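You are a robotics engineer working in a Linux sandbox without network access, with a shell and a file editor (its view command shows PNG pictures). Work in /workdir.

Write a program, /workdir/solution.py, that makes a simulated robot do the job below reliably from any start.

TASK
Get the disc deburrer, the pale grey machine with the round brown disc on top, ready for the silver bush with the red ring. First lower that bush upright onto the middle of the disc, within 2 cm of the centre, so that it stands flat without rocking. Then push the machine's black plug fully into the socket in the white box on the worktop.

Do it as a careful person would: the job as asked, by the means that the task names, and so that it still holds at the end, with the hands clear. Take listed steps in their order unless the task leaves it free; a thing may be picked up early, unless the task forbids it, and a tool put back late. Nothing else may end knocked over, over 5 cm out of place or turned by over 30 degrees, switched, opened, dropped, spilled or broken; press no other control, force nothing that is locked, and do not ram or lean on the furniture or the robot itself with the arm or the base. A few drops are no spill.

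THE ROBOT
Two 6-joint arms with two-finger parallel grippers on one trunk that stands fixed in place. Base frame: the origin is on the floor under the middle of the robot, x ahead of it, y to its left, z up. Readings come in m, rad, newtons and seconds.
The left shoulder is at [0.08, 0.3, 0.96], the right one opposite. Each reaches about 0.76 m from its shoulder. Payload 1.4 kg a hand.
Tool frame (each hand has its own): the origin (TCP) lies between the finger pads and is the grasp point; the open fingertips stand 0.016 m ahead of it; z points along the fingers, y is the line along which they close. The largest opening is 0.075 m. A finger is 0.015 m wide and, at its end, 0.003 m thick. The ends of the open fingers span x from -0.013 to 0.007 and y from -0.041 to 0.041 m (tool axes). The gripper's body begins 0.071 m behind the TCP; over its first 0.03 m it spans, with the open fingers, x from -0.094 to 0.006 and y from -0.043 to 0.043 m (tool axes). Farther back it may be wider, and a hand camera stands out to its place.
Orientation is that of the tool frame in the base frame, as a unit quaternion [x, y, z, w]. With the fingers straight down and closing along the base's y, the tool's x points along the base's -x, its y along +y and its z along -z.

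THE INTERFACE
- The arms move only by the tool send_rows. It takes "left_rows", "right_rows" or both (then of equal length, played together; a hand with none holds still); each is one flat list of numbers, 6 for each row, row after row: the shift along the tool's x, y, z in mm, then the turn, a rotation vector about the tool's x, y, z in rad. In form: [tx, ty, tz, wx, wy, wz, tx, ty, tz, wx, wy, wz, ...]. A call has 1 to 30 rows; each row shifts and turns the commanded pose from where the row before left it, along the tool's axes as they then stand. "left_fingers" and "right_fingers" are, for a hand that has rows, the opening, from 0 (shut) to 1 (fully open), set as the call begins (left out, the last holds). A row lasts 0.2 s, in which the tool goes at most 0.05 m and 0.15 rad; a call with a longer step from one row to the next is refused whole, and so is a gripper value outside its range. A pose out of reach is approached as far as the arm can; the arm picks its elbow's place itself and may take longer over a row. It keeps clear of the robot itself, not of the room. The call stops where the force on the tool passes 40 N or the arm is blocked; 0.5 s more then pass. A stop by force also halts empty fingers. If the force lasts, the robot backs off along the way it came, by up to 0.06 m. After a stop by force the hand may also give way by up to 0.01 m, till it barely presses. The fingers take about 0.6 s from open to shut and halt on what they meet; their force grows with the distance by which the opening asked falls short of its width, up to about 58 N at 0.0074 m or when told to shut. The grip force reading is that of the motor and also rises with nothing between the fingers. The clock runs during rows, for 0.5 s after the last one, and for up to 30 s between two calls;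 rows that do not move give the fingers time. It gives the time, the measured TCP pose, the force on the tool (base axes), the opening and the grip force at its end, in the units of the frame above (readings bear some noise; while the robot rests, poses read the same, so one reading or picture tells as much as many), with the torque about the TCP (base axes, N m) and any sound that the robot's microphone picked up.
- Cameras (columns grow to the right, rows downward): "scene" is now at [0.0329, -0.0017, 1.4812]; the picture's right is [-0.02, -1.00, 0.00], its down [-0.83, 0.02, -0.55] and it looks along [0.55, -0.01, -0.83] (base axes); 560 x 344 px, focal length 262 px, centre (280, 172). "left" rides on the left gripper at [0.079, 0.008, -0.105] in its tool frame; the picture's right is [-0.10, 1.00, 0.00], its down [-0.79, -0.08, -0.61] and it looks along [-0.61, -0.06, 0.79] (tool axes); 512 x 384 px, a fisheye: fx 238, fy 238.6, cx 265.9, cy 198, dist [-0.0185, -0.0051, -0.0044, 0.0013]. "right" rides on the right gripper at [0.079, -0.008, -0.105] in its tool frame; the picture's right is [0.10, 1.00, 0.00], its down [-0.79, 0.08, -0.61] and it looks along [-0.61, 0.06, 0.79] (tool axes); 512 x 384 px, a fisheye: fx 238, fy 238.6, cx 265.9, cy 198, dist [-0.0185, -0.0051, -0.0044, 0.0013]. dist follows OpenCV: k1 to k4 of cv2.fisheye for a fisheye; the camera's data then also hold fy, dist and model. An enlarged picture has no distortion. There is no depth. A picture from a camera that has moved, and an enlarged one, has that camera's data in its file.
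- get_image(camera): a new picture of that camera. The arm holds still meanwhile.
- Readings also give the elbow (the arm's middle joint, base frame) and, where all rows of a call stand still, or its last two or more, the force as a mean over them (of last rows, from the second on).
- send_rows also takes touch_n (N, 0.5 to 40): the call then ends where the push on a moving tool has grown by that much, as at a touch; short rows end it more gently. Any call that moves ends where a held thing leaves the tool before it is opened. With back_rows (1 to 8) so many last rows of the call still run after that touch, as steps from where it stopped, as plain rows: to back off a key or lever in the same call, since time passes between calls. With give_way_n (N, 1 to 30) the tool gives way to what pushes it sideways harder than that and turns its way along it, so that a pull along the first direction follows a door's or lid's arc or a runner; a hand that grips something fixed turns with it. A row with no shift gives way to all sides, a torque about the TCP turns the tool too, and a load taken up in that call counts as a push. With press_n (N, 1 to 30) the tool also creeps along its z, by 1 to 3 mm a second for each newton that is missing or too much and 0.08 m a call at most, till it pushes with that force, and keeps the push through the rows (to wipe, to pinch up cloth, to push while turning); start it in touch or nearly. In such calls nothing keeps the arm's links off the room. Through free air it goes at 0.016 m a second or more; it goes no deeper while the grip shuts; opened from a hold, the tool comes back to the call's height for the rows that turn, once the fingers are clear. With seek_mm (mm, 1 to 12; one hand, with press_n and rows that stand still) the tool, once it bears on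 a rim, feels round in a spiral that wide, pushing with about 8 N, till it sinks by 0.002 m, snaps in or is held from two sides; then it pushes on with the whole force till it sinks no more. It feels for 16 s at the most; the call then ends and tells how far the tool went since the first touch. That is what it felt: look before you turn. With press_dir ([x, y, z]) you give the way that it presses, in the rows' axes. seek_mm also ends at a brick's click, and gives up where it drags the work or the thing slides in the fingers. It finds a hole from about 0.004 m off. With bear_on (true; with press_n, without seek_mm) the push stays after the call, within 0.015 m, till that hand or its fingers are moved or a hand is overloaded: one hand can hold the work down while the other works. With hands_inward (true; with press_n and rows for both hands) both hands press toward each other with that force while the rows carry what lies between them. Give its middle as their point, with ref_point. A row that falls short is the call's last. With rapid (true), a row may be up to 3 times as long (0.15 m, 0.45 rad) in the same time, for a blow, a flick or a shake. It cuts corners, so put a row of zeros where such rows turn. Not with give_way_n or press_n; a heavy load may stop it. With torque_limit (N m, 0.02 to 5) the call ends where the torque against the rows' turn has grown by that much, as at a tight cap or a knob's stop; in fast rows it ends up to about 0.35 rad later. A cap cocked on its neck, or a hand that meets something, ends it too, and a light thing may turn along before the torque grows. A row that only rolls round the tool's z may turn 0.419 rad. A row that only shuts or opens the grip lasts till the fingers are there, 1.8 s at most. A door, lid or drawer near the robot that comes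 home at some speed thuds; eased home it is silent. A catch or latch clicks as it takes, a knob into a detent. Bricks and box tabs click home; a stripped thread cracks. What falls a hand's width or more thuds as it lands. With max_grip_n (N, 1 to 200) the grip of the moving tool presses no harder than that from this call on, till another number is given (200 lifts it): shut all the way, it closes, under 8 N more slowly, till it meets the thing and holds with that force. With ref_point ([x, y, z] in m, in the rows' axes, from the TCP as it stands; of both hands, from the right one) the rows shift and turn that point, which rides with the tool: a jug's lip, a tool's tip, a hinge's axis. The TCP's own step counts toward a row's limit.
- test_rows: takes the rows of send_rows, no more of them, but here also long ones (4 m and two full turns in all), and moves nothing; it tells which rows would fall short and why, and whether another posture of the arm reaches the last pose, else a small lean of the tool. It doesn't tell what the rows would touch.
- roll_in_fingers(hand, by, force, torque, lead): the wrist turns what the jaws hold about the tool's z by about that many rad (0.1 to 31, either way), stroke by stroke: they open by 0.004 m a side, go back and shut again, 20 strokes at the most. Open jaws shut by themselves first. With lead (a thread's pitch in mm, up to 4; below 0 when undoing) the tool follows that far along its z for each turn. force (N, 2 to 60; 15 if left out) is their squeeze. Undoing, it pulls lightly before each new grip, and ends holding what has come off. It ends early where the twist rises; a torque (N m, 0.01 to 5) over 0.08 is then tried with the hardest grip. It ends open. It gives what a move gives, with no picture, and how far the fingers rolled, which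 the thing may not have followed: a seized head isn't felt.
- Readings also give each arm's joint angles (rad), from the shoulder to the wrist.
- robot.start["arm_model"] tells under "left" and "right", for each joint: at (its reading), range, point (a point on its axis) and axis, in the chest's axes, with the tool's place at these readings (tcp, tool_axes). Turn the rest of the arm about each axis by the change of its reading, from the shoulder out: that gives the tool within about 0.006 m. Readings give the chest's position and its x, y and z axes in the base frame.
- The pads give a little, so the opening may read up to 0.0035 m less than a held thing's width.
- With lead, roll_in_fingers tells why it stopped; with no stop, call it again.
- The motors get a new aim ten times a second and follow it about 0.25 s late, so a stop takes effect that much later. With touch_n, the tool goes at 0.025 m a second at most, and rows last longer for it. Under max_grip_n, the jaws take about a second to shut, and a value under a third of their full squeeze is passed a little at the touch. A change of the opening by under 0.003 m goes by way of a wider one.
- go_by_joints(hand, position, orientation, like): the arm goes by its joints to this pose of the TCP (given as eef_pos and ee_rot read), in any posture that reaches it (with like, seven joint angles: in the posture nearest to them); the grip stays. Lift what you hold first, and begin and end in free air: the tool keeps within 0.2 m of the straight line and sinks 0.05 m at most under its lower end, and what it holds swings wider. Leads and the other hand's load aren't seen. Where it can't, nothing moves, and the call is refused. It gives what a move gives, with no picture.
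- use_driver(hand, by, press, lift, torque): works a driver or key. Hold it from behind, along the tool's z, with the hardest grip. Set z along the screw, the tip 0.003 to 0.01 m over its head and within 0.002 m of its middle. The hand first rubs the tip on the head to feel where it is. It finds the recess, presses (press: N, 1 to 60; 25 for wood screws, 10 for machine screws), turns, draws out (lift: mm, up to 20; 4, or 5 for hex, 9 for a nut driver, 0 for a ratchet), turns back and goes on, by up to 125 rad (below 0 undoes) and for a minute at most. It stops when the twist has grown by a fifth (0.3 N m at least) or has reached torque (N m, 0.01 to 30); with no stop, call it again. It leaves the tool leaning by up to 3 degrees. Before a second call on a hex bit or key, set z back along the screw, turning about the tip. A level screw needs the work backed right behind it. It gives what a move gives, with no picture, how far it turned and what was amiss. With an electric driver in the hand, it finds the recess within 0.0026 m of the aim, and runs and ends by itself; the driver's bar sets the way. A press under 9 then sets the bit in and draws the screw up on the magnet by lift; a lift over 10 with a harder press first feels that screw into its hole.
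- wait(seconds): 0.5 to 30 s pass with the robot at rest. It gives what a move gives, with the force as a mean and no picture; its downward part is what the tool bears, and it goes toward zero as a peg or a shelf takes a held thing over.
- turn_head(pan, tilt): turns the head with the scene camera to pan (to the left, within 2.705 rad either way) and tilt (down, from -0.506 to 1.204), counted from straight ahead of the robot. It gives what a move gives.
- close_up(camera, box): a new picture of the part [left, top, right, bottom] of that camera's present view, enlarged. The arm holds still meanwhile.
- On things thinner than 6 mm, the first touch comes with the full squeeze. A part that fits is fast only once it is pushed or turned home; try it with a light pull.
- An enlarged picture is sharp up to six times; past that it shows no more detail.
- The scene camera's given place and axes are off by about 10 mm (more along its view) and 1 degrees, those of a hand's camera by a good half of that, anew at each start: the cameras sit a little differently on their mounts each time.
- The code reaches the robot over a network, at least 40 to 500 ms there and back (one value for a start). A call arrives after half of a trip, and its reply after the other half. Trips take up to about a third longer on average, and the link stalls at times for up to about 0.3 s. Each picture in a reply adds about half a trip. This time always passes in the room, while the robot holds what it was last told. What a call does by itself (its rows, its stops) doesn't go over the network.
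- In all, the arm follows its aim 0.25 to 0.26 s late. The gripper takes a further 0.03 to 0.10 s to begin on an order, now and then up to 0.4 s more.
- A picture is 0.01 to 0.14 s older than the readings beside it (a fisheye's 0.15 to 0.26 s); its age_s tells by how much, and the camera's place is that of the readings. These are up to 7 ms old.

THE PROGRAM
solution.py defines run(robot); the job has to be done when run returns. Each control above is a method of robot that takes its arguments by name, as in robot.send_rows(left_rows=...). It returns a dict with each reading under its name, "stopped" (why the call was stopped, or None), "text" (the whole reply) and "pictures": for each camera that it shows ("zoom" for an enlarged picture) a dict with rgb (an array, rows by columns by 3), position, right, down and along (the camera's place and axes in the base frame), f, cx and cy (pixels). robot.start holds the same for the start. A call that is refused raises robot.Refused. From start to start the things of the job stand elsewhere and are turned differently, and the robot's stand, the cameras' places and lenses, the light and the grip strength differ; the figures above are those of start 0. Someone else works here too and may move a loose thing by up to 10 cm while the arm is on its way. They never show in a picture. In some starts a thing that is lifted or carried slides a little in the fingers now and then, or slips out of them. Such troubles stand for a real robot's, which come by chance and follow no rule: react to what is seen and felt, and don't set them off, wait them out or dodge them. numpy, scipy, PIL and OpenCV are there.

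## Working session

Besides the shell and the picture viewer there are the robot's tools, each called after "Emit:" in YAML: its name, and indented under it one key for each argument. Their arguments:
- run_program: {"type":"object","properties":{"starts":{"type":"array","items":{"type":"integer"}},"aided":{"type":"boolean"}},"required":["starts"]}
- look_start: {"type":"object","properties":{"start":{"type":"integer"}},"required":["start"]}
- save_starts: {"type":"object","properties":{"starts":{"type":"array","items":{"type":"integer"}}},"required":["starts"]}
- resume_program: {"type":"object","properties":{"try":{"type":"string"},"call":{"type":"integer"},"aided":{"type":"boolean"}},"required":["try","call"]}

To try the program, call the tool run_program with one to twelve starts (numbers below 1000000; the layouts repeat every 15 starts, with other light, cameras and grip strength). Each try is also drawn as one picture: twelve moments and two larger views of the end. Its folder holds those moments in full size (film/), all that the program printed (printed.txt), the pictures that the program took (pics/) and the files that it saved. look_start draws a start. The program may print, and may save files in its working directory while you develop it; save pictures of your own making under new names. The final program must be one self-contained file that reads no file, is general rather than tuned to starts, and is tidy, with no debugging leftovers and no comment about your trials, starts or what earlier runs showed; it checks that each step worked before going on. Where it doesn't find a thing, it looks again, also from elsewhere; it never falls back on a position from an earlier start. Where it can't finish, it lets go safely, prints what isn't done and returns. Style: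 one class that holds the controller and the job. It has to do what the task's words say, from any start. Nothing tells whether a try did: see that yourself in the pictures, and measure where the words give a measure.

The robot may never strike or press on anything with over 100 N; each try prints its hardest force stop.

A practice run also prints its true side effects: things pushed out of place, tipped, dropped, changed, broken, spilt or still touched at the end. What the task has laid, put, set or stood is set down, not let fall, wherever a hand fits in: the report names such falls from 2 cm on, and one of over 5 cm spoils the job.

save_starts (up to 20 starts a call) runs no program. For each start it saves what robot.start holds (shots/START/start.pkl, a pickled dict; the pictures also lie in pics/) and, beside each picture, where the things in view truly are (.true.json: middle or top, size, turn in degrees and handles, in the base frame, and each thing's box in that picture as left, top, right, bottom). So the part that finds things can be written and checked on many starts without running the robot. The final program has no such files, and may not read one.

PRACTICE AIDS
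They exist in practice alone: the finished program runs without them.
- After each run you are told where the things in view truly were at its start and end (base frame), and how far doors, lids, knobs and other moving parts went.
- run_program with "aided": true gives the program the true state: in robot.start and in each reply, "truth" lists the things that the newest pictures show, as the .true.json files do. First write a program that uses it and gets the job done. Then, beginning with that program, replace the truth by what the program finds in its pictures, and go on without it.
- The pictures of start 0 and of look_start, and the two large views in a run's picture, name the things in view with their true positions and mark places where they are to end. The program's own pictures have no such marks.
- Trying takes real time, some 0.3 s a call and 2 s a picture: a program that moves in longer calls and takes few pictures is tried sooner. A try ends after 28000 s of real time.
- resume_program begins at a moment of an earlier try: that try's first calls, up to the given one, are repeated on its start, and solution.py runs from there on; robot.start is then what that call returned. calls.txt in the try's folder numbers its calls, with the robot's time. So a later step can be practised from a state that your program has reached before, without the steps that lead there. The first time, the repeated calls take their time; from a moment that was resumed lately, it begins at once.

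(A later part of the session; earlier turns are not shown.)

```bash
cd /workdir/dev; cat p5.py devtail.py
```

```text
    # ------------------------------------------------------------ the bush (left hand)

    def machine_bearings(self):
        corners = apply(self.machine, grid((-0.08, 0.08), (-0.085, 0.085), (-0.06, 0)))
        self.bearings("left", self.hand_view("left", corners, 0.02), find_machine, self.machine, 0.6)

    def bush_from_head(self):
        """Search the worktop round the machine, with the hand aside."""
        for place, azimuth in (([-0.18, 0.22, 0.12], -25), ([-0.2, 0.38, 0.14], -35), ([-0.22, 0.1, 0.16], 0)):
            self.go("left", self.reachable("left", hand_pose(at(self.machine) + place, azimuth, 45)))
            self.tag = 'first'  # dev
            self.machine_bearings()
            for side in (0.1, 0.25, -0.1):
                centre = at(self.machine) + [-0.03, side, -0.06]
                cam = self.head_view(centre, 0.45)
                cam["screens"] = self.screens("case", "bin")
                for lying, step in ((False, 0.002), (True, 0.003)):
                    poses = bush_poses(cam, self.surface(centre, 0.2, step), lying)
                    found = find_bush(cam, poses, spread((0.01, 0.01, 0.003), (2, 2, 5)))
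                    if found["score"] > 0.58:
                        return found["pose"]
        raise RuntimeError("the bush is not to be seen")

    def bush_at_hand(self, expected, span, degrees):
        """The bush as the left camera sees it, near an expected pose, or None."""
        cam = self.hand_view("left", apply(expected, np.outer((0, BUSH_HEIGHT), Z)), 0.025 + span)
        offsets, turns = np.linspace(-span, span, 13), np.radians(np.linspace(-degrees, degrees, 7))
        middle = pose(BUSH_HEIGHT / 2 * Z)
        poses = moved(expected @ middle, grid(offsets, offsets, offsets)[:, None], np.outer(turns, self.where("left")[:3, 1]))
        found = find_bush(cam, poses.reshape(-1, 4, 4) @ inv(middle), spread(0.006, 3))
        self.say('bush %.2f %.2f' % (found['score'], found['shown']))  # dev
        return found["pose"] if found["score"] > 0.45 else None

    def plan_bush(self, bush):
        """The hand's pose on the bush, as low as there is room for, from which it also reaches the disc."""
        height, azimuth, lean = np.meshgrid((0.025, 0.031, 0.049), np.arange(-80, 51, 5), np.arange(25, 71, 5), indexing="ij")
        grips, ends = [hand_pose(at(P) + height[..., None] * Z, azimuth, lean) @ pose(-0.003 * Z) for P in (bush, self.machine)]
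        cost = self.strain("left", grips, 0.048, 0.12) + self.strain("left", ends, 0.048).min(1, keepdims=True)
        cost += (azimuth / 250) ** 2 + ((lean - 45) / 45) ** 2 + (height - 0.025) / 0.02
        self.say('plan bush', np.round(cost.min(), 2), [v.flat[cost.argmin()] for v in (height, azimuth, lean)], loud=True)  # dev
        return grips.reshape(-1, 4, 4)[cost.argmin()]

    def plan_righting(self, bush):
        """The hand's pose on the neck of the lying bush, with the pads clear of the barrel so that it can swing."""
        along = unit(bush[:3, 2] * [1, 1, 0])
        back, askew, lean, roll = grid((0, 180), np.arange(-20, 21, 10), np.arange(0, 66, 5), np.arange(-25, 26, 5)).T
        neck, azimuth = apply(bush, RING * Z), heading(along) + back + askew
        below = about(Z, azimuth) @ about(X, roll) @ (-0.008 * Z)
        grips = hand_pose(neck + below, azimuth, lean, roll) @ pose([-0.007, 0, -0.016])
        pad = grid(np.linspace(-0.045, 0.007, 53), [0], np.linspace(-0.024, 0.016, 41))
        pad = apply(inv(bush) @ grips, pad[on_pad(pad) > -0.0005])
        lowest = np.where(norm(pad[..., :2], axis=-1) < 0.012, pad[..., 2], np.inf).min(1)
        grips = moved(grips, np.outer(0.04 - lowest, along))
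        cost = self.strain("left", grips, 0.038, 0.06) + (askew / 15) ** 2 + (roll / 20) ** 2 + ((lean - 20 - back / 6) / 45) ** 2
        self.say('plan righting', np.round(cost.min(), 2), [v[cost.argmin()] for v in (azimuth, askew, lean, roll)], loud=True)  # dev
        return grips[cost.argmin()]

    def reach_bush(self, bush, grip, opening):
        """Bring the open fingers round the bush, looking at it on the way down. Tells whether it was still there."""
        self.go("left", self.reachable("left", moved(grip, max(0.05, self.table + 0.16 - grip[2, 3]) * Z)), opening=opening)
        for rise, span in ((0.05, 0.014), (0.025, 0.008)):
            hover = self.reachable("left", raised(grip, rise))
            self.go("left", hover, speed=0.08)
            self.settle("left", hover, (0.002, 0.002, 0.004), 4)
            self.tag = 'rise %g' % rise  # dev
            seen = self.bush_at_hand(bush, span, 3)
            if seen is None:
                return False
            shift = apply(seen, BUSH_HEIGHT / 2 * Z) - apply(bush, BUSH_HEIGHT / 2 * Z)
            self.say('bush shift', _mm(shift), 'tilt %.1f' % tilt(seen), self.true(BUSH))  # dev
            bush, grip = moved(bush, shift), moved(grip, shift)
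        self.settle("left", self.reachable("left", raised(grip, 0.012)), (0.002, 0.002, 0.005), 3)
        self.settle("left", self.reachable("left", grip), 0.002)
        self.bush_held = inv(self.where("left")) @ bush
        return True

    def holds_bush(self):
        return 2 * NECK - 0.006 < self.width("left") < 2 * BARREL + 0.003

    def swing_bush(self, grip, angle):
        """From this grip on the lying bush, take its neck so many degrees over the edge of its foot.
        As far as there is room, the hand turns along and levels its fingers."""
        bush, shares = grip @ self.bush_held, np.linspace(0, angle / 90, 4)
        neck, edge = apply(bush, 0.05 * Z), at(bush) - BARREL * Z
        pivot, across = apply(inv(grip), neck), unit(np.cross(neck - edge, Z))
        helping = np.cross(grip[:3, 1], across) * np.sign(grip[:3, 1] @ across) + 0.3 * across
        swing = pose(edge, about(across, angle)) @ pose(-edge)
        goals = moved(grip @ pose(pivot), apply(swing, neck) - neck, np.outer(shares, helping)) @ pose(-pivot)
        cost = self.strain("left", goals, 2 * NECK) + (norm(helping) * (1 - shares) / 0.4) ** 2
        goal, self.force["left"] = self.reachable("left", goals[cost.argmin()], pivot), 1.0 * (angle > 0)
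        self.go("left", goal, speed=0.04)
        self.settle("left", goal, 0.003, 3, pivot)
        self.say('arc', angle, self.width('left'), self.true(BUSH), loud=True)  # dev
        return swing @ bush

    def right_bush(self, bush):
        """Stand the lying bush up, with a squeeze that lifts its neck and yet lets it swing."""
        if not self.reach_bush(bush, self.plan_righting(bush), 0.04):
            return
        grip, opening = self.where("left"), 2 * NECK - 0.0009
        for _ in range(4):
            self.fingers("left", opening)
            self.tag = 'swung'  # dev
            seen = self.bush_at_hand(self.swing_bush(grip, 25), 0.012, 25)
            if seen is None or tilt(seen) < 81:
                for angle in (45, 62, 76, 88):
                    self.swing_bush(grip, angle)
                return
            opening += 0.00025 * np.sign(seen[2, 3] - self.table - BARREL - 0.008)
            self.swing_bush(grip, 0)
            self.fingers("left", 0.032)

    def set_bush(self):
        """Grip the bush, carry it over the machine and lower it onto the middle of the disc. Tells whether it got there."""
        self.fingers("left", 0)
        self.say('bush width %.1f' % (1000 * self.width('left')), self.true(BUSH), loud=True)  # dev
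        here = self.where("left")
        bush, self.force["left"] = here @ self.bush_held, BUSH_WEIGHT
        if not self.holds_bush() or not self.go("left", moved(here, (self.machine[2, 3] + 0.025 - bush[2, 3]) * Z), speed=0.1):
            return False
        turns = np.arange(-100, 101, 5)
        for _ in range(2):
            self.tag = 'held'  # dev
            bush = self.bush_at_hand(self.where("left") @ self.bush_held, 0.012, 20)
            if bush is None or not self.holds_bush():
                return False
            self.say('in hand', _mm(twist(self.where('left') @ self.bush_held, bush)), self.width('left'), self.true(BUSH), loud=True)  # dev
            self.bush_held = inv(self.where("left")) @ bush
            ends = pose(at(self.machine), about(Z, turns) @ axes(levelled(bush))) @ inv(self.bush_held)
            end = ends[np.argmin(self.strain("left", ends, FULL) + (turns / 300) ** 2)]
            over = moved(end, max(0.025, self.machine[2, 3] + 0.05 - (end @ self.mount["left"])[2, 3]) * Z)
            if len(turns) > 1:
                if not self.go("left", over, speed=0.1):
                    return False
                self.settle("left", over, 0.004, 2)
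                self.machine_bearings()
                turns = np.zeros(1)
        self.go("left", moved(end, 0.018 * Z), speed=0.05)
        self.settle("left", moved(end, 0.012 * Z), (0.002, 0.002, 0.004), 3)
        self.settle("left", moved(end, 0.005 * Z), (0.002, 0.002, 0.003), 3)
        self.say('low', self.true(BUSH), loud=True)  # dev
        if not self.holds_bush():
            return False
        self.set_down("left")
        self.say('down', _mm(twist(end, self.where('left'))), self.true(BUSH), loud=True)  # dev
        self.fingers("left", FULL)
        return True

    def let_go(self, hand, opening, rise):
        """Open the fingers and lift them clear."""
        self.fingers(hand, opening)
        self.force[hand], here = 0.0, self.where(hand)
        self.go(hand, self.reachable(hand, moved(here, rise * Z - 0.015 * unit(here[:3, 2] * [1, 1, 0]))), speed=0.08)

    def stand_bush(self):
        self.calibrate("left", 1)
        for _ in range(10):
            bush = self.bush_from_head()
            self.say('bush from head', _mm(at(bush) - at(self.machine)), self.true(BUSH), loud=True)  # dev
            if norm(at(bush) - at(self.machine)) < 0.014 and tilt(bush) < 8:
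                self.boxes["bush"] = (bush @ pose(BUSH_HEIGHT / 2 * Z), (BARREL, BARREL, BUSH_HEIGHT / 2))
                return
            if tilt(bush) > 45:
                self.right_bush(bush)
            elif self.reach_bush(bush, self.plan_bush(bush), 0.052) and self.set_bush():
                self.go("left", raised(self.where("left"), 0.015) @ pose(-0.06 * Z), speed=0.08)
                continue
            self.say('failed', self.width('left'), self.true(BUSH), loud=True)  # dev
            self.let_go("left", 0.052, max(0.02, self.table + 0.18 - self.where("left")[2, 3]))
        raise RuntimeError("the bush does not stand on the middle of the disc")



# ================= dev only
import pickle as _pk, time as _tm
np.set_printoptions(precision=1, suppress=True, linewidth=170)
_LOG = []
BUSH = 'red-ringed short bush'
_PICS = []
def _mm(t): return np.round(t * [1000, 1000, 1000, 57.3, 57.3, 57.3][:len(t)], 1)
_camera = camera
def camera(p):
    c = _camera(p); c['raw'] = p['rgb']; return c
_fit = fit
def _logged(name):
    f = globals()[name]
    def g(cams, *a, **k):
        r = f(cams, *a, **k)
        for n, cam in enumerate(cams if isinstance(cams, (list, tuple)) else [cams]):
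            if not any(cam['raw'] is p for p in _PICS): _PICS.append(cam['raw'])
            o = r[0] if isinstance(r, list) else r
            if isinstance(r, list) and o['pose'] is not None: o = dict(o, pose=moved(o['pose'], o['shifts'][n]), joint=o['pose'])
            _LOG.append(dict(fn=name, pic=[cam['raw'] is p for p in _PICS].index(True), cam={k: cam[k] for k in ('pose', 'f', 'centre', 'screens', 'white', 'doubt') if k in cam}, view=n, white=dict(_JOB[0].white), views=len(cams) if isinstance(cams, (list, tuple)) else 1,
                         args=[x if not (isinstance(x, np.ndarray) and x.size > 200000) else None for x in a], kw=k, out=o, t=_JOB[0].now['time_s'], truth=_JOB[0].now.get('truth'), tag=_JOB[0].tag,
                         hand=(_JOB[0].where('right'), _JOB[0].width('right')), socket=getattr(_JOB[0], 'socket', None)))
        return r
    globals()[name] = g
for _n in ('find_socket', 'find_machine', 'find_bush', 'find_plug', 'find_held_plug'):
    if _n in globals(): _logged(_n)
_JOB = [None]
class Dev(Job):
    tag = ''
    def __init__(s, robot):
        _JOB[0] = s; s.lines = []; s.moves = []; super().__init__(robot)
    def say(s, *a, loud=False):
        line = '%3d %5.1f ' % (s.robot.n, s.now['time_s']) + ' '.join(str(x) for x in a)
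        s.lines.append(('*' if loud else ' ') + line)
        if loud and globals().get('LOUD'): print(line)
    def send(s, hand, aims, opening=None, **o):
        ok = super().send(hand, aims, opening, **o)
        s.moves.append((hand, s.aim[hand], s.read(hand), s.where(hand), s.joints(hand), s.now[hand + '_ft_force'], s.width(hand), s.now['time_s']))
        if not ok or 'hear' in s.now['text'] or 'sound' in s.now['text']: s.say('SEND', hand, ok, str(s.now['stopped'])[:85], [l[:90] for l in s.now['text'].split('\n') if 'reach' in l or 'sound' in l or 'hear' in l], loud=True)
        return ok
    def settle(s, hand, goal, *a, **k):
        n = len(s.moves); ok = super().settle(hand, goal, *a, **k)
        s.say('settle', hand, ok, len(s.moves) - n, _mm(twist(goal, s.where(hand))), 'lead', _mm(twist(s.read(hand), s.aim[hand])))
        return ok
    def bearings(s, hand, cam, finder, known, least):
        b = s.where(hand); ok = super().bearings(hand, cam, finder, known, least)
        s.say('bearings', hand, ok is not None, '%.2f %.2f' % (_LOG[-1]['out']['score'], _LOG[-1]['out']['shown']), _mm(twist(b, s.where(hand))))
        return ok
    def tell(s, found, tag=None):
        if found['score']:
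            P = found['pose']
            s.say('plug %s %.2f %.2f w%.0f' % (tag or s.tag, found['score'], found['shown'], found.get('worth', 0)), _mm(apply(P, -0.0103 * Z) - at(s.socket)), 'yaw %.0f tilt %.0f' % (heading(P[:3, 0]), tilt(P)), s.true())
    def true(s, name='disc deburrer plug'):
        T = {t['name']: t for t in s.now.get('truth', [])}
        if name in T:
            ref = s.T0['socket' if 'plug' in name else 'abrasive disc']['centre']; t = T[name]
            return 'TRUE %s yaw %s tilt %s' % (np.round((np.array(t['centre']) - [ref[0], ref[1], 0.909 if 'plug' in name else 0.87]) * 1000), t.get('yaw'), t.get('tilt'))
        return ''
    def close_up(s, name, low, high, size):
        low, high = np.clip(low, 0, size - 20), np.clip(high, 20, size)
        r = s.robot.close_up(camera=name, box=[int(v) for v in np.r_[low, np.maximum(high, low + 20)]])
        if 'truth' in r: s.now['truth'] = r['truth']
        return camera(r['pictures']['zoom'])
    def snap(s, cam, tag):
        _PICS.append(cam['raw']); _LOG.append(dict(fn='snap', pic=len(_PICS) - 1, cam={k: cam[k] for k in ('pose', 'f', 'centre', 'screens')}, args=[], kw={}, out=None, t=s.now['time_s'], truth=s.now.get('truth'), tag=tag))
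    def dump(s):
        state = {k: v for k, v in s.__dict__.items() if k not in ('robot', 'now')}
        _pk.dump(dict(log=_LOG, pics=_PICS, state=state), open('log.pkl', 'wb'))
        open('lines.txt', 'w').write('\n'.join(s.lines) + '\n')
import copy as _cp
class _Counted:
    def __init__(s, robot): s.r = robot; s.n = 0; s.start = robot.start; s.Refused = robot.Refused; s.shots = {}
    def __getattr__(s, name):
        f = getattr(s.r, name)
        def g(**k):
            if _JOB[0] is not None:
                s.shots[s.n] = _cp.deepcopy({k: v for k, v in _JOB[0].__dict__.items() if k not in ('robot', 'now', 'lines', 'moves', 'wide', 'fisheye', 'calibrate', 'plan_plug', 'holds_plug')})
            s.n += 1
            return f(**k)
        return g
def run(robot):
    robot = _Counted(robot)
    if 'RESUME' in globals():
        old = _pk.load(open('/workdir/runs/%s/log.pkl' % RESUME[0], 'rb'))
        job = Dev.__new__(Dev); job.__dict__.update(old['state']); job.__dict__.update(old['state'].get('shots', {}).get(RESUME[1], {}))
        job.robot, job.now, job.lines, job.moves = robot, dict(old['state'].get('last', {}), **robot.start), [], []; _JOB[0] = job; job.shots = None; job.last = None
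        robot.n = RESUME[1]
    else:
        job = Dev(robot)
        job.T0 = {t['name']: t for t in robot.start.get('truth', [])}
    try:
        main(job)
    except RuntimeError as e:
        job.say('GAVE UP', e, loud=True); print(e)
    except Exception as e:
        import traceback; tb = traceback.extract_tb(e.__traceback__)
        job.say('CRASH', repr(e), [(t.name, t.lineno) for t in tb[-4:]], loud=True); print('CRASH', repr(e))
    finally:
        job.shots = robot.shots; job.last = {k: v for k, v in job.now.items() if k != 'pictures'}
        job.dump()
```

```bash
cd /workdir/dev; cat p6.py
```

```text
    # ------------------------------------------------------------ seeing the plug

    def socket_bearings(self, margin=0.012):
        corners = apply(self.socket, grid((-0.042, 0.042), (-0.042, 0.042), [0]))
        cam = self.hand_view("right", corners, margin)
        cam["screens"] += [cuboid(self.plug, PLUG + 0.002), *self.screens("case")]
        socket = self.bearings("right", cam, find_socket, self.socket, 0.45)
        if socket is not None:
            self.white["right"] = plate_colour(cam, socket)
        return socket is not None

    def plug_views(self, point, span, wide=0.15):
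        """Pictures of a point from the right hand and from the head."""
        hand, head, H = self.hand_view("right", point, span), self.head_view(point, wide), self.lever("right", point)[:3]
        hand.update(dull=dullness(hand, self.white["right"]), doubt=H @ self.doubt["right"] @ H.T)
        head.update(dull=dullness(head, self.white["scene"]), screens=hand_solids(self.where("right"), self.width("right")))
        for cam in (hand, head):
            cam["screens"] += self.screens("socket", "case")
        return hand, head

    def plug_in(self, cams, guesses, sigma, trust, least):
        """Take the plug's pose from the best fit to both pictures, and correct the hand's pose by it. Tells whether it shows."""
        found = find_plug(cams, guesses, sigma, self.plug, trust)[0]
        self.tell(found)  # dev
        if found["score"] < 0.5 or found["worth"] < least:
            return False
        self.plug, self.unsure = found["pose"], found["unsure"]
        share = np.linalg.solve(cams[0]["doubt"] + sightline(cams[0], self.plug), found["shifts"][0])
        self.fault["right"] -= self.doubt["right"] @ self.lever("right", at(self.plug))[:3].T @ share
        return True

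    def plug_poses(self, span, step, leans):
        """Poses near the plug's last one: on the worktop with each range of lean, on the socket's box, and in the socket."""
        places, turns = self.surface(at(self.plug), span, step), about(Z, np.arange(0, 180, 15))
        low, plate = places[places[:, 2] < self.table + 0.01], places[np.abs(places[:, 2] - self.socket[2, 3]) < 0.001]
        groups = [resting(low, leanings(*lean)[:, None] @ turns) for lean in leans]
        return groups + [resting(plate, leanings(*leans[0])[:, None] @ turns), self.seat(np.arange(0, 0.02, 0.002))]

    def plug_candidates(self, cam):
        """The best few fits to one picture, anywhere that the cord reaches."""
        groups = self.plug_poses(0.1, 0.004, [(0, 0), (10, 40), (40, 66), (66, 100)])
        guesses = sum((plug_guesses(cam, poses, 6) for poses in groups), [])
        return [found for found in find_plug([cam], guesses, spread((0.005, 0.005, 0.002), 8), self.plug, 0)[:10] if found["score"]]

    def locate_plug(self):
        """Search for the plug with the hand aside: in the picture of one camera, and for the distance in that of the other."""
        centre = at(self.socket) + [0.06, -0.01, 0]
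        for place, azimuth, first in (([-0.03, -0.14, 0.11], 60, 1), ([0.03, -0.13, 0.11], 75, 0), ([-0.08, -0.1, 0.14], 35, 0),
                                      ([0.0, -0.18, 0.07], 65, 1)):
            self.go("right", self.reachable("right", hand_pose(at(self.socket) + place, azimuth, 45), margin=0.25))
            self.tag = 'aside'  # dev
            self.plug = pose(centre)
            if not self.socket_bearings(0.05):
                continue
            self.tag = 'head'  # dev
            wide = self.plug_views(centre, 0.11, 0.3)[first]
            fits = self.plug_candidates(wide)
            if fits:
                self.tell(fits[0])  # dev
                self.tag = 'head2'  # dev
                cams = self.plug_views(at(fits[0]["pose"]), 0.07, 0.2)
                guesses = [found["pose"] for found in fits] + deepened(wide, cams[1 - first], fits, 0.06)
                if self.plug_in(cams, guesses, spread(0.005, 8), 0, 15):
                    self.draped = draped_side(cams[1], self.plug) * (tilt(self.plug) < 15)
                    return
        raise RuntimeError("the plug is not to be seen")

    def plug_at_hand(self, span):
        """Look for the plug near its last place."""
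        self.socket_bearings()
        cams, offsets = self.plug_views(at(self.plug), 0.035 + span), np.arange(-0.008, 0.009, 0.002)
        near = moved(self.plug, grid(offsets, offsets) @ cams[0]["pose"][:3, :2].T)
        guesses = sum((plug_guesses(cams[0], poses, 6) for poses in [near] + self.plug_poses(span, 0.004, [(0, 45)])), [])
        return self.plug_in(cams, guesses, spread(0.002, 6), 6, 9)

    def plug_in_fingers(self):
        """Find how the plug lies in the fingers. It is most apt to have swung between them."""
        self.plug = self.where("right") @ self.plug_held
        self.socket_bearings()
        here, held = self.where("right"), moved(self.plug_held, -self.plug_held[1, 3] * Y)
        offsets, swings, skews = np.arange(-0.012, 0.013, 0.003), np.radians(np.arange(-30, 31, 10)), np.radians([-14, 0, 14])
        poses = here @ moved(held, grid(offsets, [-0.002, 0.002], offsets)[:, None], grid(skews, swings, skews)).reshape(-1, 4, 4)
        self.plug = here @ self.plug_held
        cams = self.plug_views(at(self.plug) - 0.005 * Z, 0.045)
        if not (self.holds_plug() and self.plug_in(cams, sum((plug_guesses(cam, poses, 8, [0]) for cam in cams), []), spread(0.004, 5), 4, 9)):
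            return False
        self.say('held', _mm(twist(self.plug_held, inv(self.where("right")) @ self.plug)), self.width('right'))  # dev
        self.plug_held = inv(self.where("right")) @ self.plug
        return True

    def pins(self, known=()):
        """Where the plug's pins end, from the middle of the socket, given that they end at zero on the known axes."""
        tips, known = apply(self.plug, -PINS * Z) - at(self.socket), list(known)
        return tips - self.unsure[:, known] @ inv(self.unsure[np.ix_(known, known)]) @ tips[known]

    def sunk(self):
        """How deep the pins are in the socket."""
        shift = self.pins((0, 1)) - self.pins()
        agrees = shift @ inv(self.unsure + 0.0012 ** 2 * np.eye(3)) @ shift < 12
        return -self.pins((0, 1))[2] * (agrees and tilt(self.plug) < 18 and abs(self.cord_heading(self.plug)) < 15)

    # ------------------------------------------------------------ planning a grip on the plug

    def cord_heading(self, plug):
        """How far a plug is turned from its seat, counted the way that does not wind the cord round it."""
        return (heading(-levelled(plug)[..., :3, 1] @ axes(self.socket)) + 140) % 360 - 140

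    def seat(self, depth=0.0):
        """The plug's pose on the middle of the socket, with the cord leaving to the back and the pins so deep."""
        return self.socket @ pose(np.multiply.outer(PINS - depth, Z), about(Z, 90))

    def ledges(self):
        """Poses in which the plug can be left for a new grip: its pins hook over the worktop's edge against the cord's pull."""
        along, spin = grid((0.076, 0.092), (170, 182, 194, 206)).T
        return self.socket @ pose(np.outer(along, X) + [0, self.edge - 0.007, PLUG[2] - 0.039], about(Z, spin))

    def misfit(self, plugs, held, degrees):
        """What speaks against giving a plug that is held like this these poses: how far askew it has to be, want of room,
        and a hand that would have to turn the wrong way round."""
        hands = self.reachable("right", plugs @ inv(held), apply(held, -PINS * Z))
        askew = twist(plugs, hands @ held) / spread(0.005, degrees)
        azimuth = (heading(hands[..., :3, 1]) + 90) % 360 - 180 + self.cord_heading(self.plug) - self.cord_heading(plugs)
        return (askew ** 2).sum(-1) + self.crowding(hands, breadth(held) + 0.004) + 50 * (np.abs(azimuth) > 180)

    def seating(self, held):
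        return self.misfit(self.seat(0.006), held, (7, 7, 4))

    def resting(self, held):
        return self.misfit(self.ledges()[:, None], held, 12)

    def plan_plug(self, tried):
        """Choose a grip that the hand can take where the plug is, and keep into the socket or else to the worktop's edge.
        The fingers may come a little askew: the plug turns to them as they shut. Gives the hand's pose and its opening."""
        grips, kind, cost = plug_grips(self.draped)
        use = (self.plug @ grips)[:, 2, 2] < -0.1
        grips, kind, cost = grips[use], kind[use], cost[use]
        lean = np.degrees(np.arctan2(-grips[:, 2, 0], -grips[:, 2, 2]))
        direct = self.seating(inv(grips)) + ((lean - 35) / np.where(lean > 35, 24, 60)) ** 2
        sequel = np.minimum(direct, self.resting(inv(grips)).min(0) + self.detour)
        k, yaw, roll = grid(np.flatnonzero(sequel < sequel.min() + 12), np.arange(-18, 19, 6), np.arange(-15, 16, 5)).T
        swivel, rolled = np.array(GRIPS)[kind[k], :2].T
        later = sequel[k] + (yaw / np.where(swivel % 180 == 0, 18, np.where(swivel % 90 == 0, 12, 1))) ** 2
        later += (roll / np.where((swivel % 90 == 0) & (rolled == 0), 16, 9)) ** 2
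        use = np.argsort(later + cost[k])[:30000]
        k, later = k[use], later[use]
        skews = pose(0 * Z, about(Z, yaw[use]) @ turn(np.radians(roll[use])[:, None] * (about(Z, swivel[use]) @ Y)))
        hands = self.plug @ skews @ grips[k]
        for margin, slack in ((0.07, 0.04), (0.25, 0.09)):
            later += (norm(twist(hands, self.reachable("right", hands, margin=margin)), axis=1) / slack) ** 2
        later += 0.2 * norm(twist(self.where("right"), hands)[:, 3:], axis=1)
        for before in tried:
            later += 0.7 * np.exp(-(norm(twist(before, hands) / spread(0.02, 15), axis=1)) ** 2)
        use = np.argsort(later + cost[k] + np.sqrt(self.crowding(hands, breadth(inv(hands) @ self.plug) + 0.008)))[:300]
        shifts, spare = pose(grid(np.arange(-0.006, 0.007, 0.002), [0], np.arange(-0.004, 0.005, 0.002))), np.arange(0.007, 0.021, 0.003)
        hands, k = hands[use, None] @ shifts, k[use]
        pads = np.array([pad_cost(inv(self.plug) @ hand, GRIPS[n], self.draped) for hand, n in zip(hands, kind[k])])
        openings = np.minimum(breadth(inv(hands) @ self.plug)[..., None] + spare, FULL)
        total = (later[use, None] + pads + (norm(at(shifts), axis=1) / 0.015) ** 2)[..., None] + 2 * np.exp(-spare / 0.005)
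        total += self.crowding(hands[:, :, None], openings)
        best = np.unravel_index(total.argmin(), total.shape)
        grip, self.plug_held = hands[best[:2]], inv(grips[k[best[0]]] @ shifts[best[1]])
        slants = np.linspace(0, 0.6, 7)
        ways = unit(Z - grip[:3, 1] * grip[2, 1]) + np.outer(slants, np.cross(Z, grip[:3, 1]))
        path = moved(grip, np.geomspace(0.005, 0.06, 6)[:, None, None] * ways)
        hindrance = self.crowding(path, openings[best]) + snag_cost(inv(self.plug) @ path, GRIPS[kind[k[best[0]]]], self.draped)
        self.way_in = ways[np.argmin(hindrance.sum(0) + slants)]
        n = k[best[0]]; sk = np.degrees(twist(inv(self.plug_held), inv(self.plug) @ grip)[3:]); self.say('plan e %.0f kind %s lean %.0f yaw %.0f roll %.0f az %.0f open %.0f slant %.1f gap %.1f pads %.1f %s %.1f cost %.2f' % (self.cord_heading(self.plug), GRIPS[kind[n]][:2], lean[n], sk[2], sk[:2] @ (about(Z, GRIPS[kind[n]][0]) @ Y)[:2], (heading(grip[:3, 1]) + 90) % 360 - 180, openings[best] * 1000, norm(self.way_in[:2]), 1000 * clearance(grip, openings[best], self.boxes.values()), pads[best[:2]], 'seat' if direct[n] == sequel[n] else 'ledge', sequel[n], total.min()), _mm(at(inv(self.plug_held))), loud=True)  # dev
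        return grip, openings[best]

    # ------------------------------------------------------------ the plug (right hand)

    def before(self, grip, way, margin):
        """The pose so far short of a grip on the plug."""
        return self.reachable("right", moved(grip, way * self.way_in), margin=margin)

    def take_plug(self, tried):
        """Grip and lift the plug. Tells whether the fingers hold it."""
        grip, opening = self.plan_plug(tried)
        for _ in range(3):
            here, planned, hover = self.where("right"), grip, self.before(grip, 0.05, 0.25)
            above = moved(here, max(0, hover[2, 3] - here[2, 3]) * Z)
            self.go("right", self.reachable("right", above, margin=0.25), hover, opening=opening)
            self.settle("right", hover, (0.003, 0.003, 0.006), 2)
            self.tag = 'hover'  # dev
            if not self.plug_at_hand(0.024):
                return False
            grip, opening = self.plan_plug(tried)
            if norm(twist(planned, grip) / spread(0.02, 20)) < 1:
                break
        tried.append(grip)
        self.fingers("right", opening)
        self.settle("right", self.before(grip, 0.025, 0.18), (0.002, 0.002, 0.004), 3)
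        self.plug_stood = self.plug
        self.tag = 'low'  # dev
        if not self.plug_at_hand(0.008) or norm(twist(self.plug_stood, self.plug) / spread(0.01, 15)) > 1:
            return False
        grip = moved(grip, at(self.plug) - at(self.plug_stood))
        self.settle("right", self.before(grip, 0.012, 0.1), (0.0015, 0.0015, 0.004), 4)
        self.settle("right", self.before(grip, 0, 0.05), (0.0015, 0.0015, 0.002), 4)
        if norm(at(self.where("right")) - at(grip)) > 0.006:
            self.say('short', _mm(at(self.where("right")) - at(grip)), self.true(), loud=True); self.snap(self.hand_view("right", at(self.plug), 0.05), 'at')  # dev
            return False
        self.say('at', _mm(at(self.where("right")) - at(grip)), self.true(), loud=True); self.snap(self.hand_view("right", at(self.plug), 0.05), 'at')  # dev
        self.fingers("right", 0)
        self.say('width %.1f for %.1f' % (1000 * self.width("right"), 1000 * breadth(self.plug_held)), self.true(), loud=True)  # dev
        if not self.holds_plug():
            return False
        self.tag = 'lifted'  # dev
        self.go("right", self.before(grip, 0.05, 0.2), speed=0.06)
        self.plug_in_fingers()
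        return self.holds_plug()

    def holds_plug(self):
        return 0.03 < self.width("right") < 0.061

    def holding(self, plug):
        """The hand's pose that gives the held plug this pose, or as nearly as the arm can."""
        return self.reachable("right", plug @ inv(self.plug_held), apply(self.plug_held, -PINS * Z), 0.08)

    def aloft(self, plug):
        """A pose of the plug above this one, where the cord hangs free of the socket's box and is not yet taut."""
        plug = moved(plug, (self.socket[2, 3] + PINS + 0.035 - plug[2, 3]) * Z)
        cord = apply(plug, -0.033 * Y) - apply(self.machine, CORD_ROOT)
        return moved(plug, -unit(cord) * max(0, norm(cord) - CORD))

    def hold_at(self, goal, within, tries):
        """Bring the held plug's pins to a pose."""
        self.settle("right", self.holding(goal), within, tries, apply(self.plug_held, -PINS * Z))

    def carry_plug(self, goal, way):
        """Take the held plug up, round and across, and down along a way to a little short of a pose."""
        start, end = self.where("right") @ self.plug_held, moved(goal, 0.02 * way)
        share, spin = np.linspace(0, 1, 4), self.cord_heading(goal) - self.cord_heading(start)
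        path = pose(at(start) + np.outer(share ** 2, at(goal) + 0.05 * way - at(start)), about(Z, share * spin) @ axes(levelled(start)))
        self.go("right", *[self.holding(self.aloft(P)) for P in path], self.holding(end), speed=0.1)
        if self.holds_plug():
            self.hold_at(moved(goal, 0.012 * way), (0.003, 0.003, 0.005), 3)

    def put_plug(self):
        """Put the held plug into the socket, or else down: at the worktop's edge for a better grip, or where it stood."""
        direct, rests = self.seating(self.plug_held[None])[0], self.resting(self.plug_held[None])[:, 0]
        self.say('seating %.2f resting %.2f' % (direct, rests.min()), loud=True)  # dev
        if direct < min(10, rests.min() + self.detour + 1):
            self.carry_plug(self.seat(), Z)
            self.tag = 'over'  # dev
            if self.plug_in_fingers() and self.insert():
                return
        if self.holds_plug():
            rests, self.detour = self.resting(self.plug_held[None])[:, 0], self.detour + 3
            goal, way = (self.ledges()[rests.argmin()], unit(Z - 0.3 * self.socket[:3, 1])) if rests.min() < 8 else (self.plug_stood, self.way_in)
            self.carry_plug(goal, way)
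            self.tag = 'ledge'  # dev
            self.plug_in_fingers()
            self.hold_at(moved(goal, 0.002 * Z), (0.003, 0.003, 0.003), 3)
            self.say('stand', self.true(), loud=True)  # dev

    def push(self, force):
        """Press the held plug down with a little twist to and fro, ease off and look. Tells whether it is still held."""
        self.exert("right", -force, speed=0.05)
        pins = pose(apply(self.read("right") @ self.plug_held, -PINS * Z))
        self.glide("right", pins @ pose(0 * Z, about(Z, np.array([5, -5, 0]))) @ inv(pins) @ self.aim["right"], 0.05)
        self.ease("right")
        self.tag = 'pushed'  # dev
        seen = self.plug_in_fingers()
        self.say('pushed', force, _mm(self.pins()), 'sunk %.1f' % (1000 * self.sunk()), self.true(), loud=True)  # dev
        return seen

    def insert(self):
        """Feel for the holes, each time allowing for where the pins came down before. Tells whether they are in."""
        allowance = 0 * X
        for _ in range(10):
            self.hold_at(moved(self.seat(), allowance + 0.005 * Z), (0.0015, 0.0015, 0.003), 4)
            self.tag = 'aim'  # dev
            if not self.plug_in_fingers():
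                return False
            self.hold_at(moved(self.seat(), allowance + 0.003 * Z), (0.001, 0.001, 0.003), 5)
            self.say('aimed', _mm(apply(self.where('right') @ self.plug_held, -PINS * Z) - at(self.socket)), self.true(), loud=True)  # dev
            self.glide("right", [moved(self.aim["right"], -0.005 * Z)], 0.02)
            if not self.push(10) or 0.0015 < self.sunk() < 0.006 and not self.push(16):
                return False
            if self.sunk() > 0.004:
                return True
            allowance = np.clip(allowance - 0.7 * self.pins([2]), -0.006, 0.006)
            self.exert("right", 0)
            self.glide("right", [moved(self.aim["right"], 0.006 * Z)], 0.03)
        return False

    def press_home(self, force):
        """Push on the plug's back with the shut fingertips, gently at first and then briefly with this force."""
        tip, top = np.array([0.005, 0, 0.016]), apply(self.seat(self.sunk()), 0.012 * Z)
        azimuth, lean = grid(np.arange(-20, 41, 5), np.arange(10, 60, 5)).T
        poses = hand_pose(top, azimuth, lean) @ pose(-tip)
        goal = poses[np.argmin(self.strain("right", poses, 0.0) + (lean / 70) ** 2)]
        self.go("right", moved(goal, 0.025 * Z), speed=0.08, opening=0)
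        self.settle("right", moved(goal, 0.01 * Z), (0.003, 0.003, 0.005), 2, tip)
        self.socket_bearings()
        self.settle("right", moved(goal, 0.003 * Z), (0.0015, 0.0015, 0.004), 4, tip)
        self.glide("right", [moved(self.aim["right"], -0.006 * Z)], 0.03)
        if self.exert("right", -8) and self.exert("right", -16):
            self.say('tip', _mm(apply(self.where('right'), tip) - at(self.socket)), self.true(), loud=True)  # dev
            if (np.abs(apply(self.where("right"), tip) - at(self.socket)) < (0.011, 0.011, 0.037)).all():
                self.exert("right", -force, speed=0.24)
            self.say('pressed', self.now['right_ft_force'], _mm(apply(self.where('right'), tip) - at(self.socket)), self.true(), loud=True)  # dev
        self.force["right"] = 0.0
        self.go("right", self.reachable("right", moved(goal, 0.04 * Z)), speed=0.2)

    def step_back(self):
        """Let go of the plug, rise clear of it and see where it is."""
        self.fingers("right", min(FULL, max(0.05, self.width("right") + 0.014)))
        self.say('open', self.true(), loud=True)  # dev
        self.force["right"], here, seated = 0.0, self.where("right"), self.sunk() > 0.002
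        self.go("right", self.reachable("right", raised(here, max(0.01, self.socket[2, 3] + 0.075 - here[2, 3])), margin=0.2), speed=0.1)
        if seated:
            self.go("right", self.reachable("right", hand_pose(at(self.socket) + [-0.01, 0, 0.08], 10, 35), margin=0.2), speed=0.1, opening=0.06)
            self.tag = 'left'  # dev
        if not (seated and self.plug_at_hand(0.008) and self.sunk() > 0.002):
            self.locate_plug()

    def plug_up(self):
        self.calibrate("right", -1)
        self.locate_plug()
        tried, forces = [], [42, 38, 32]
        for _ in range(9):
            if self.sunk() > 0.002 and forces:
                self.press_home(forces.pop())
            elif self.take_plug(tried):
                self.put_plug()
            self.step_back()
            self.say('sunk %.1f' % (1000 * self.sunk()), self.true(), loud=True)  # dev
            if self.sunk() > (0.015 if self.snapped else 0.018):
                self.say('DONE', self.true(), loud=True)  # dev
                return
        raise RuntimeError("the plug is not in its socket")

    def work(self):
        self.survey()
        self.stand_bush()
        self.park("left")
        self.plug_up()
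        self.park("right")
```

```bash
cd /workdir/dev; cat sm.sh; cat ed.py; grep -n "plug \|held\|pushed\|aimed" ../runs/073_start14/lines.txt | cut -c1-170 | tail -40
```

```text
#!/bin/bash
# sm.sh RUN [starts] : loud lines
r=$1; shift; for d in $(if [ $# = 0 ]; then ls -dv /workdir/runs/${r}_start*; else for s in "$@"; do echo /workdir/runs/${r}_start$s; done; fi); do echo "== $(basename $d)"; grep '^\*' $d/lines.txt | sed -E 's/^\* *//; s/ +/ /g; s/\[ /[/g; s/\.0 / /g; s/\. / /g; s/\.\]/]/g; s/stopped in row [0-9]+ \([a-z]+ hand\): //; s/SEND //; s/TRUE/T/; s/^([0-9]+) [0-9.]+ /\1 /; s/ gap .* cost/ cost/; s/ \(hand on something outside\); the c//' | cut -c1-${W:-125}; done
def sub(f,a,b):
    s=open(f).read(); assert s.count(a)==1,(f,a,s.count(a)); open(f,'w').write(s.replace(a,b))
def between(f,a,b,new):
    s=open(f).read(); i=s.index(a); j=s.index(b,i) if b else len(s); open(f,'w').write(s[:i]+new+s[j:])
2:  14  15.7 plug head 0.81 0.93 w35 [ 87.1 -30.7 -17.7] yaw -76 tilt 10 TRUE [ 87. -32. -18.] yaw -77.0 tilt 7
3:  16  15.7 plug head2 0.68 0.97 w52 [ 87.5 -31.2 -18.1] yaw -77 tilt 8 TRUE [ 87. -32. -18.] yaw -77.0 tilt 7
7:  22  65.6 plug hover 0.74 0.94 w64 [ 87.3 -31.3 -18.2] yaw -76 tilt 9 TRUE [ 87. -32. -18.] yaw -77.0 tilt 7
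11:  29  85.0 plug low 0.72 0.92 w56 [ 87.5 -31.3 -18.4] yaw -76 tilt 9 TRUE [ 87. -32. -18.] yaw -77.0 tilt 7
17:  42 101.7 plug lifted 0.72 0.89 w52 [ 93.3 -24.   19.5] yaw -80 tilt 13 TRUE [ 93. -24.  20.] yaw -81.0 tilt 10
18:  42 101.7 held [ 4.9 -0.5  5.  -1.9 -2.1 -1.4] 0.0353
22:  54 124.1 plug ledge 0.70 0.78 w43 [ 72.3 -69.7 -28. ] yaw -155 tilt 3 TRUE [ 72. -71. -26.] yaw -155.0 tilt 3
23:  54 124.1 held [0.5 1.6 0.7 1.1 1.2 0.6] 0.0353
28:  65 145.5 plug head 0.77 0.87 w22 [ 64.2 -56.1 -18.6] yaw -142 tilt 25 TRUE [ 87. -67. -43.] yaw -143.0 tilt 26
29:  67 145.5 plug head2 0.69 0.96 w48 [ 88.3 -64.6 -45.5] yaw -143 tilt 28 TRUE [ 87. -67. -43.] yaw -143.0 tilt 26
34:  73 195.7 plug hover 0.74 0.97 w65 [ 87.3 -64.9 -45.2] yaw -143 tilt 27 TRUE [ 87. -67. -43.] yaw -143.0 tilt 26
38:  81 218.2 plug low 0.70 0.87 w52 [ 86.8 -64.6 -45. ] yaw -142 tilt 29 TRUE [ 87. -67. -43.] yaw -143.0 tilt 26
44:  95 237.8 plug lifted 0.71 0.66 w36 [ 73.5 -61.3 -15.4] yaw -153 tilt 31 TRUE [ 73. -63. -14.] yaw -154.0 tilt 28
45:  95 237.8 held [-3.2  0.4  2.8 -2.4 -2.9 -2.2] 0.0356
49: 107 260.7 plug over 0.79 0.45 w28 [-3.8 -1.2 23.1] yaw 90 tilt 4 TRUE [-6. -1. 26.] yaw 90.0 tilt 1
50: 107 260.7 held [-0.6  0.3 -0.5 -0.4  1.   0.7] 0.0356
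53: 113 266.5 plug aim 0.80 0.54 w30 [-9.5 -0.9 34.5] yaw 89 tilt 6 TRUE [-3. -1. 30.] yaw 90.0 tilt 1
54: 113 266.5 held [ 5.3  0.6 -6.9  2.4 10.1  1.3] 0.0356
56:*118 276.4 aimed [ 0.3 -0.   5.9] TRUE [ 6. -1. 24.] yaw 92.0 tilt 7
58: 126 285.0 plug pushed 0.72 0.58 w28 [ 6.2  3.5 19.7] yaw 91 tilt 1 TRUE [ 6.  1. 21.] yaw 91.0 tilt 7
59: 126 285.0 held [-5.8  1.7  7.7 -0.1 -0.4 -0.4] 0.0356
60:*126 285.0 pushed 10 [ 6.4  3.4 -1.2] sunk -0.0 TRUE [ 6.  1. 21.] yaw 91.0 tilt 7
63: 136 295.2 plug aim 0.70 0.57 w28 [-5.5 -0.4 24.2] yaw 90 tilt 0 TRUE [-4. -3. 25.] yaw 91.0 tilt 6
64: 136 295.2 held [ 0.9 -0.1 -1.8 -0.   0.1  0.2] 0.0356
66:*141 303.0 aimed [-4.8 -4.1 -0.2] TRUE [-3. -6. 22.] yaw 91.0 tilt 5
68: 149 311.5 plug pushed 0.70 0.58 w29 [-3.2  1.3 16.7] yaw 90 tilt 1 TRUE [-2.  0. 17.] yaw 91.0 tilt 5
69: 149 311.5 held [-0.1 -0.4  0.1 -0.2 -0.1  0.3] 0.0356
70:*149 311.5 pushed 10 [-3.3  1.6 -4.2] sunk 7.3 TRUE [-2.  0. 17.] yaw 91.0 tilt 5
73: 156 324.2 plug left 0.79 0.80 w54 [-1.2  0.  18.2] yaw 91 tilt 5 TRUE [ 2.  0. 17.] yaw 90.0 tilt 5
83: 173 357.1 plug left 0.69 0.99 w48 [-0.9 -0.1  2.5] yaw 90 tilt 2 TRUE [0. 0. 3.] yaw 90.0 tilt 0
```

```bash
cd /workdir/dev; cat lp.py; grep -n "settle" ../runs/073_start5/lines.txt | cut -c1-150 | head -50
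```

```text
# lp.py RUN tag,tag : indices of pictures with these tags
exec(open('/workdir/dev/show.py').read().split("if __name__")[0])
ims=[]; size=int(sys.argv[1])
for spec in sys.argv[2:]:
    d,_,sel=spec.partition('@'); L=load(d); tags,_,sl=sel.partition('@')
    ks=sorted({e['pic'] for e in L['log'] if e['tag'] in tags.split(',') and e['fn'] in ('find_plug','snap')})
    if sl: ks=eval('ks[%s]'%sl)
    ims+=[picture(L,k,size,marks=os.environ.get('M','1')=='1') for k in ks]
tile(ims,max(1,min(len(ims),1320//size)),'/workdir/dev/t.png')
5:  21  77.6 settle right True 1 [-1.  -1.  -1.8 -0.1  0.4 -0.1] lead [ 0.2  2.2 -2.4 -0.2  0.1 -0.1]
9:  29 103.5 settle right False 3 [ 0.9 -0.4 -7.1  0.1  0.5 -0.1] lead [-0.9 -0.9 12.3  0.5 -1.1  0.1]
12:  35 116.1 settle right True 2 [0.2 0.3 3.7 0.1 0.4 0.1] lead [-0.7 -1.9 -3.4 -0.1  0.2  0. ]
13:  39 122.4 settle right False 4 [ 2.6  0.2  7.9  0.3 -1.  -0. ] lead [-0.4 -1.1  3.6 -0.2 -0.2 -0.1]
21:  54 186.4 settle right True 1 [ 0.5  0.4  3.1  0.3 -0.5  0.1] lead [-1.3  2.4 -6.8 -0.4  1.  -0.1]
25:  62 211.9 settle right False 3 [ 0.1  0.2 -6.5  0.   0.6 -0.2] lead [ 0.3  1.1 11.7 -0.  -1.1  0.3]
28:  68 225.0 settle right True 2 [ 0.3  1.1 -1.2 -0.3  0.5  0.1] lead [-0.4 -0.7  1.8  0.   0.1  0. ]
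29:  70 229.1 settle right True 2 [ 1.2  0.3 -0.   0.1 -0.1  0.1] lead [ 0.1 -0.1  9.8  0.3 -0.9 -0.1]
36:  84 253.1 settle right True 1 [ 1.  -1.6 -1.9 -0.   0.4  0. ] lead [ 3.6 -5.2  1.3 -0.4 -1.  -1.3]
40:  91 263.3 settle right True 3 [ 0.1 -2.1 -0.6 -0.3 -0.  -0.5] lead [ 0.8  2.1  1.7  0.2 -0.4  0.2]
48: 104 332.2 settle right True 1 [ 1.1 -1.   1.5 -0.1 -0.3 -0.2] lead [ 0.1  4.1 -3.   0.4  0.2  1. ]
52: 112 358.1 settle right False 3 [-1.4  0.5 -6.6  0.2  0.1  0. ] lead [ 2.4  1.5 12.3  0.  -0.9  0.5]
55: 120 374.3 settle right False 4 [ 0.3  0.8 -4.   0.2  0.2 -0. ] lead [-0.7  2.4  4.4 -0.3  0.2  0.1]
56: 123 378.8 settle right True 3 [ 0.3  0.1  1.7 -0.1 -0.5 -0.1] lead [-1.2  2.3 -2.6 -0.   0.7  0.5]
63: 137 406.7 settle right True 1 [-0.8  0.5  3.9  0.  -0.2  0. ] lead [ 4.8 -2.  -0.   0.4 -0.9  0.4]
67: 144 417.6 settle right True 3 [ 0.8  0.4 -2.7  0.2 -0.2  0. ] lead [-0.3 -0.4  7.2 -0.5 -0.5 -0. ]
75: 156 485.3 settle right True 1 [ 1.6  0.1 -0.3 -0.1  0.3 -0.2] lead [-2.8  3.6 -2.4  0.3  0.1  1. ]
79: 164 508.9 settle right True 3 [-0.4 -0.2 -2.4  0.   0.1  0.1] lead [-0.1  4.1 -1.5  0.2  0.3  0.3]
82: 170 520.6 settle right True 2 [-0.6  0.5 -2.   0.3  0.6 -0.2] lead [-0.9  2.9 -1.4 -0.1  0.2  0.3]
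83: 172 524.4 settle right True 2 [ 0.9 -0.2 -0.3 -0.1 -0.3 -0. ] lead [-1.9  3.7 -5.  -0.   0.7  0.4]
90: 187 566.1 settle right True 2 [ 0.4  2.  -0.3 -0.   0.2 -0. ] lead [  5.1 -11.9  24.3  -1.4  -4.7  -2.5]
94: 195 579.2 settle right True 4 [ 0.6 -0.9  0.7 -0.3 -0.   0.2] lead [ 3.  -9.4 22.  -1.4 -4.1 -2.3]
98: 204 592.8 settle right False 5 [-0.4 -0.6  2.1 -0.2 -0.3  0.1] lead [ 5.8 -5.2 14.4 -0.7 -3.4 -2. ]
104: 219 628.6 settle right False 4 [-4.9 -4.7  1.3 -1.7  1.5  0.1] lead [ 32.6  18.1  10.1   7.1 -12.2  -2.7]
107: 232 660.9 settle right True 2 [ 0.6 -0.9  3.6 -0.1 -0.2  0. ] lead [ 0.1  4.2 -3.7  0.7  0.1  0.8]
111: 237 668.1 settle right True 1 [ 0.7 -1.8  1.7  0.2 -0.1 -0.1] lead [-0.8  6.  -1.7  0.5  0.2  1. ]
119: 251 735.9 settle right True 2 [ 1.3  0.3 -1.6  0.   0.5 -0.1] lead [-1.6  5.9 -3.9  0.8  0.6  0.9]
123: 259 755.2 settle right False 3 [ 1.   1.3  4.7  0.1 -0.   0.2] lead [-1.2  2.5 -2.3 -0.   0.1  0.1]
126: 265 765.6 settle right True 2 [-1.1 -0.2  1.3 -0.1 -0.  -0.1] lead [ 0.2  5.  -6.4 -0.   0.9 -0. ]
127: 267 769.1 settle right True 2 [ 0.8  0.4  0.8 -0.2 -0.2 -0.3] lead [-1.4  3.5 -5.6  0.3  0.6  0.7]
134: 282 808.0 settle right True 2 [-0.   0.8 -4.1 -0.   0.4  0.1] lead [ 4.9 -7.3 29.3 -0.9 -4.6 -1.7]
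139: 290 820.5 settle right False 4 [-0.1 -1.4  5.5 -0.3 -0.1 -0.1] lead [-1.5  2.2 -0.9 -0.3 -0.1  0.5]
148: 309 898.0 settle right True 0 [ 0.1 -1.5  1.6  0.7 -0.3  0.1] lead [-0.   1.5 -2.  -0.6  0.2 -0.2]
152: 317 922.2 settle right False 3 [ 0.4  1.8 -5.7  0.2  0.3 -0.1] lead [ 2.3 -1.8 10.4  0.3 -1.6  0.4]
155: 322 931.4 settle right True 1 [-0.5  0.4  2.3  0.2  0.2  0.1] lead [ 3.  -2.2 10.2  0.1 -1.7  0.3]
156: 324 934.3 settle right True 2 [ 0.3 -0.7  0.1 -0.   0.1  0.1] lead [ 1.3 -1.6  9.3  0.  -1.5  0.2]
163: 339 962.3 settle right True 2 [ 0.5 -0.2 -4.6 -0.1 -0.1 -0.3] lead [ 9.2 -2.4 21.2  0.3 -3.7 -0.7]
167: 346 971.2 settle right True 3 [ 0.8 -0.2  1.9 -0.1 -0.   0.1] lead [11.2 -2.  10.3 -0.  -3.  -1.3]
171: 354 981.4 settle right True 4 [ 0.7 -0.4 -0.2 -0.1 -0.1 -0.4] lead [ 5.9  0.4  7.8  0.2 -1.7  0.2]
181: 371 1017.8 settle right True 1 [ 0.8 -0.   1.2 -0.   0.5 -0.2] lead [-0.   2.   8.5  0.  -1.7  0.1]
183: 374 1021.8 settle right True 1 [ 0.1  0.7  1.3  0.1 -0.5 -0.1] lead [-0.1  1.2  9.1 -0.1 -1.2  0.1]
```

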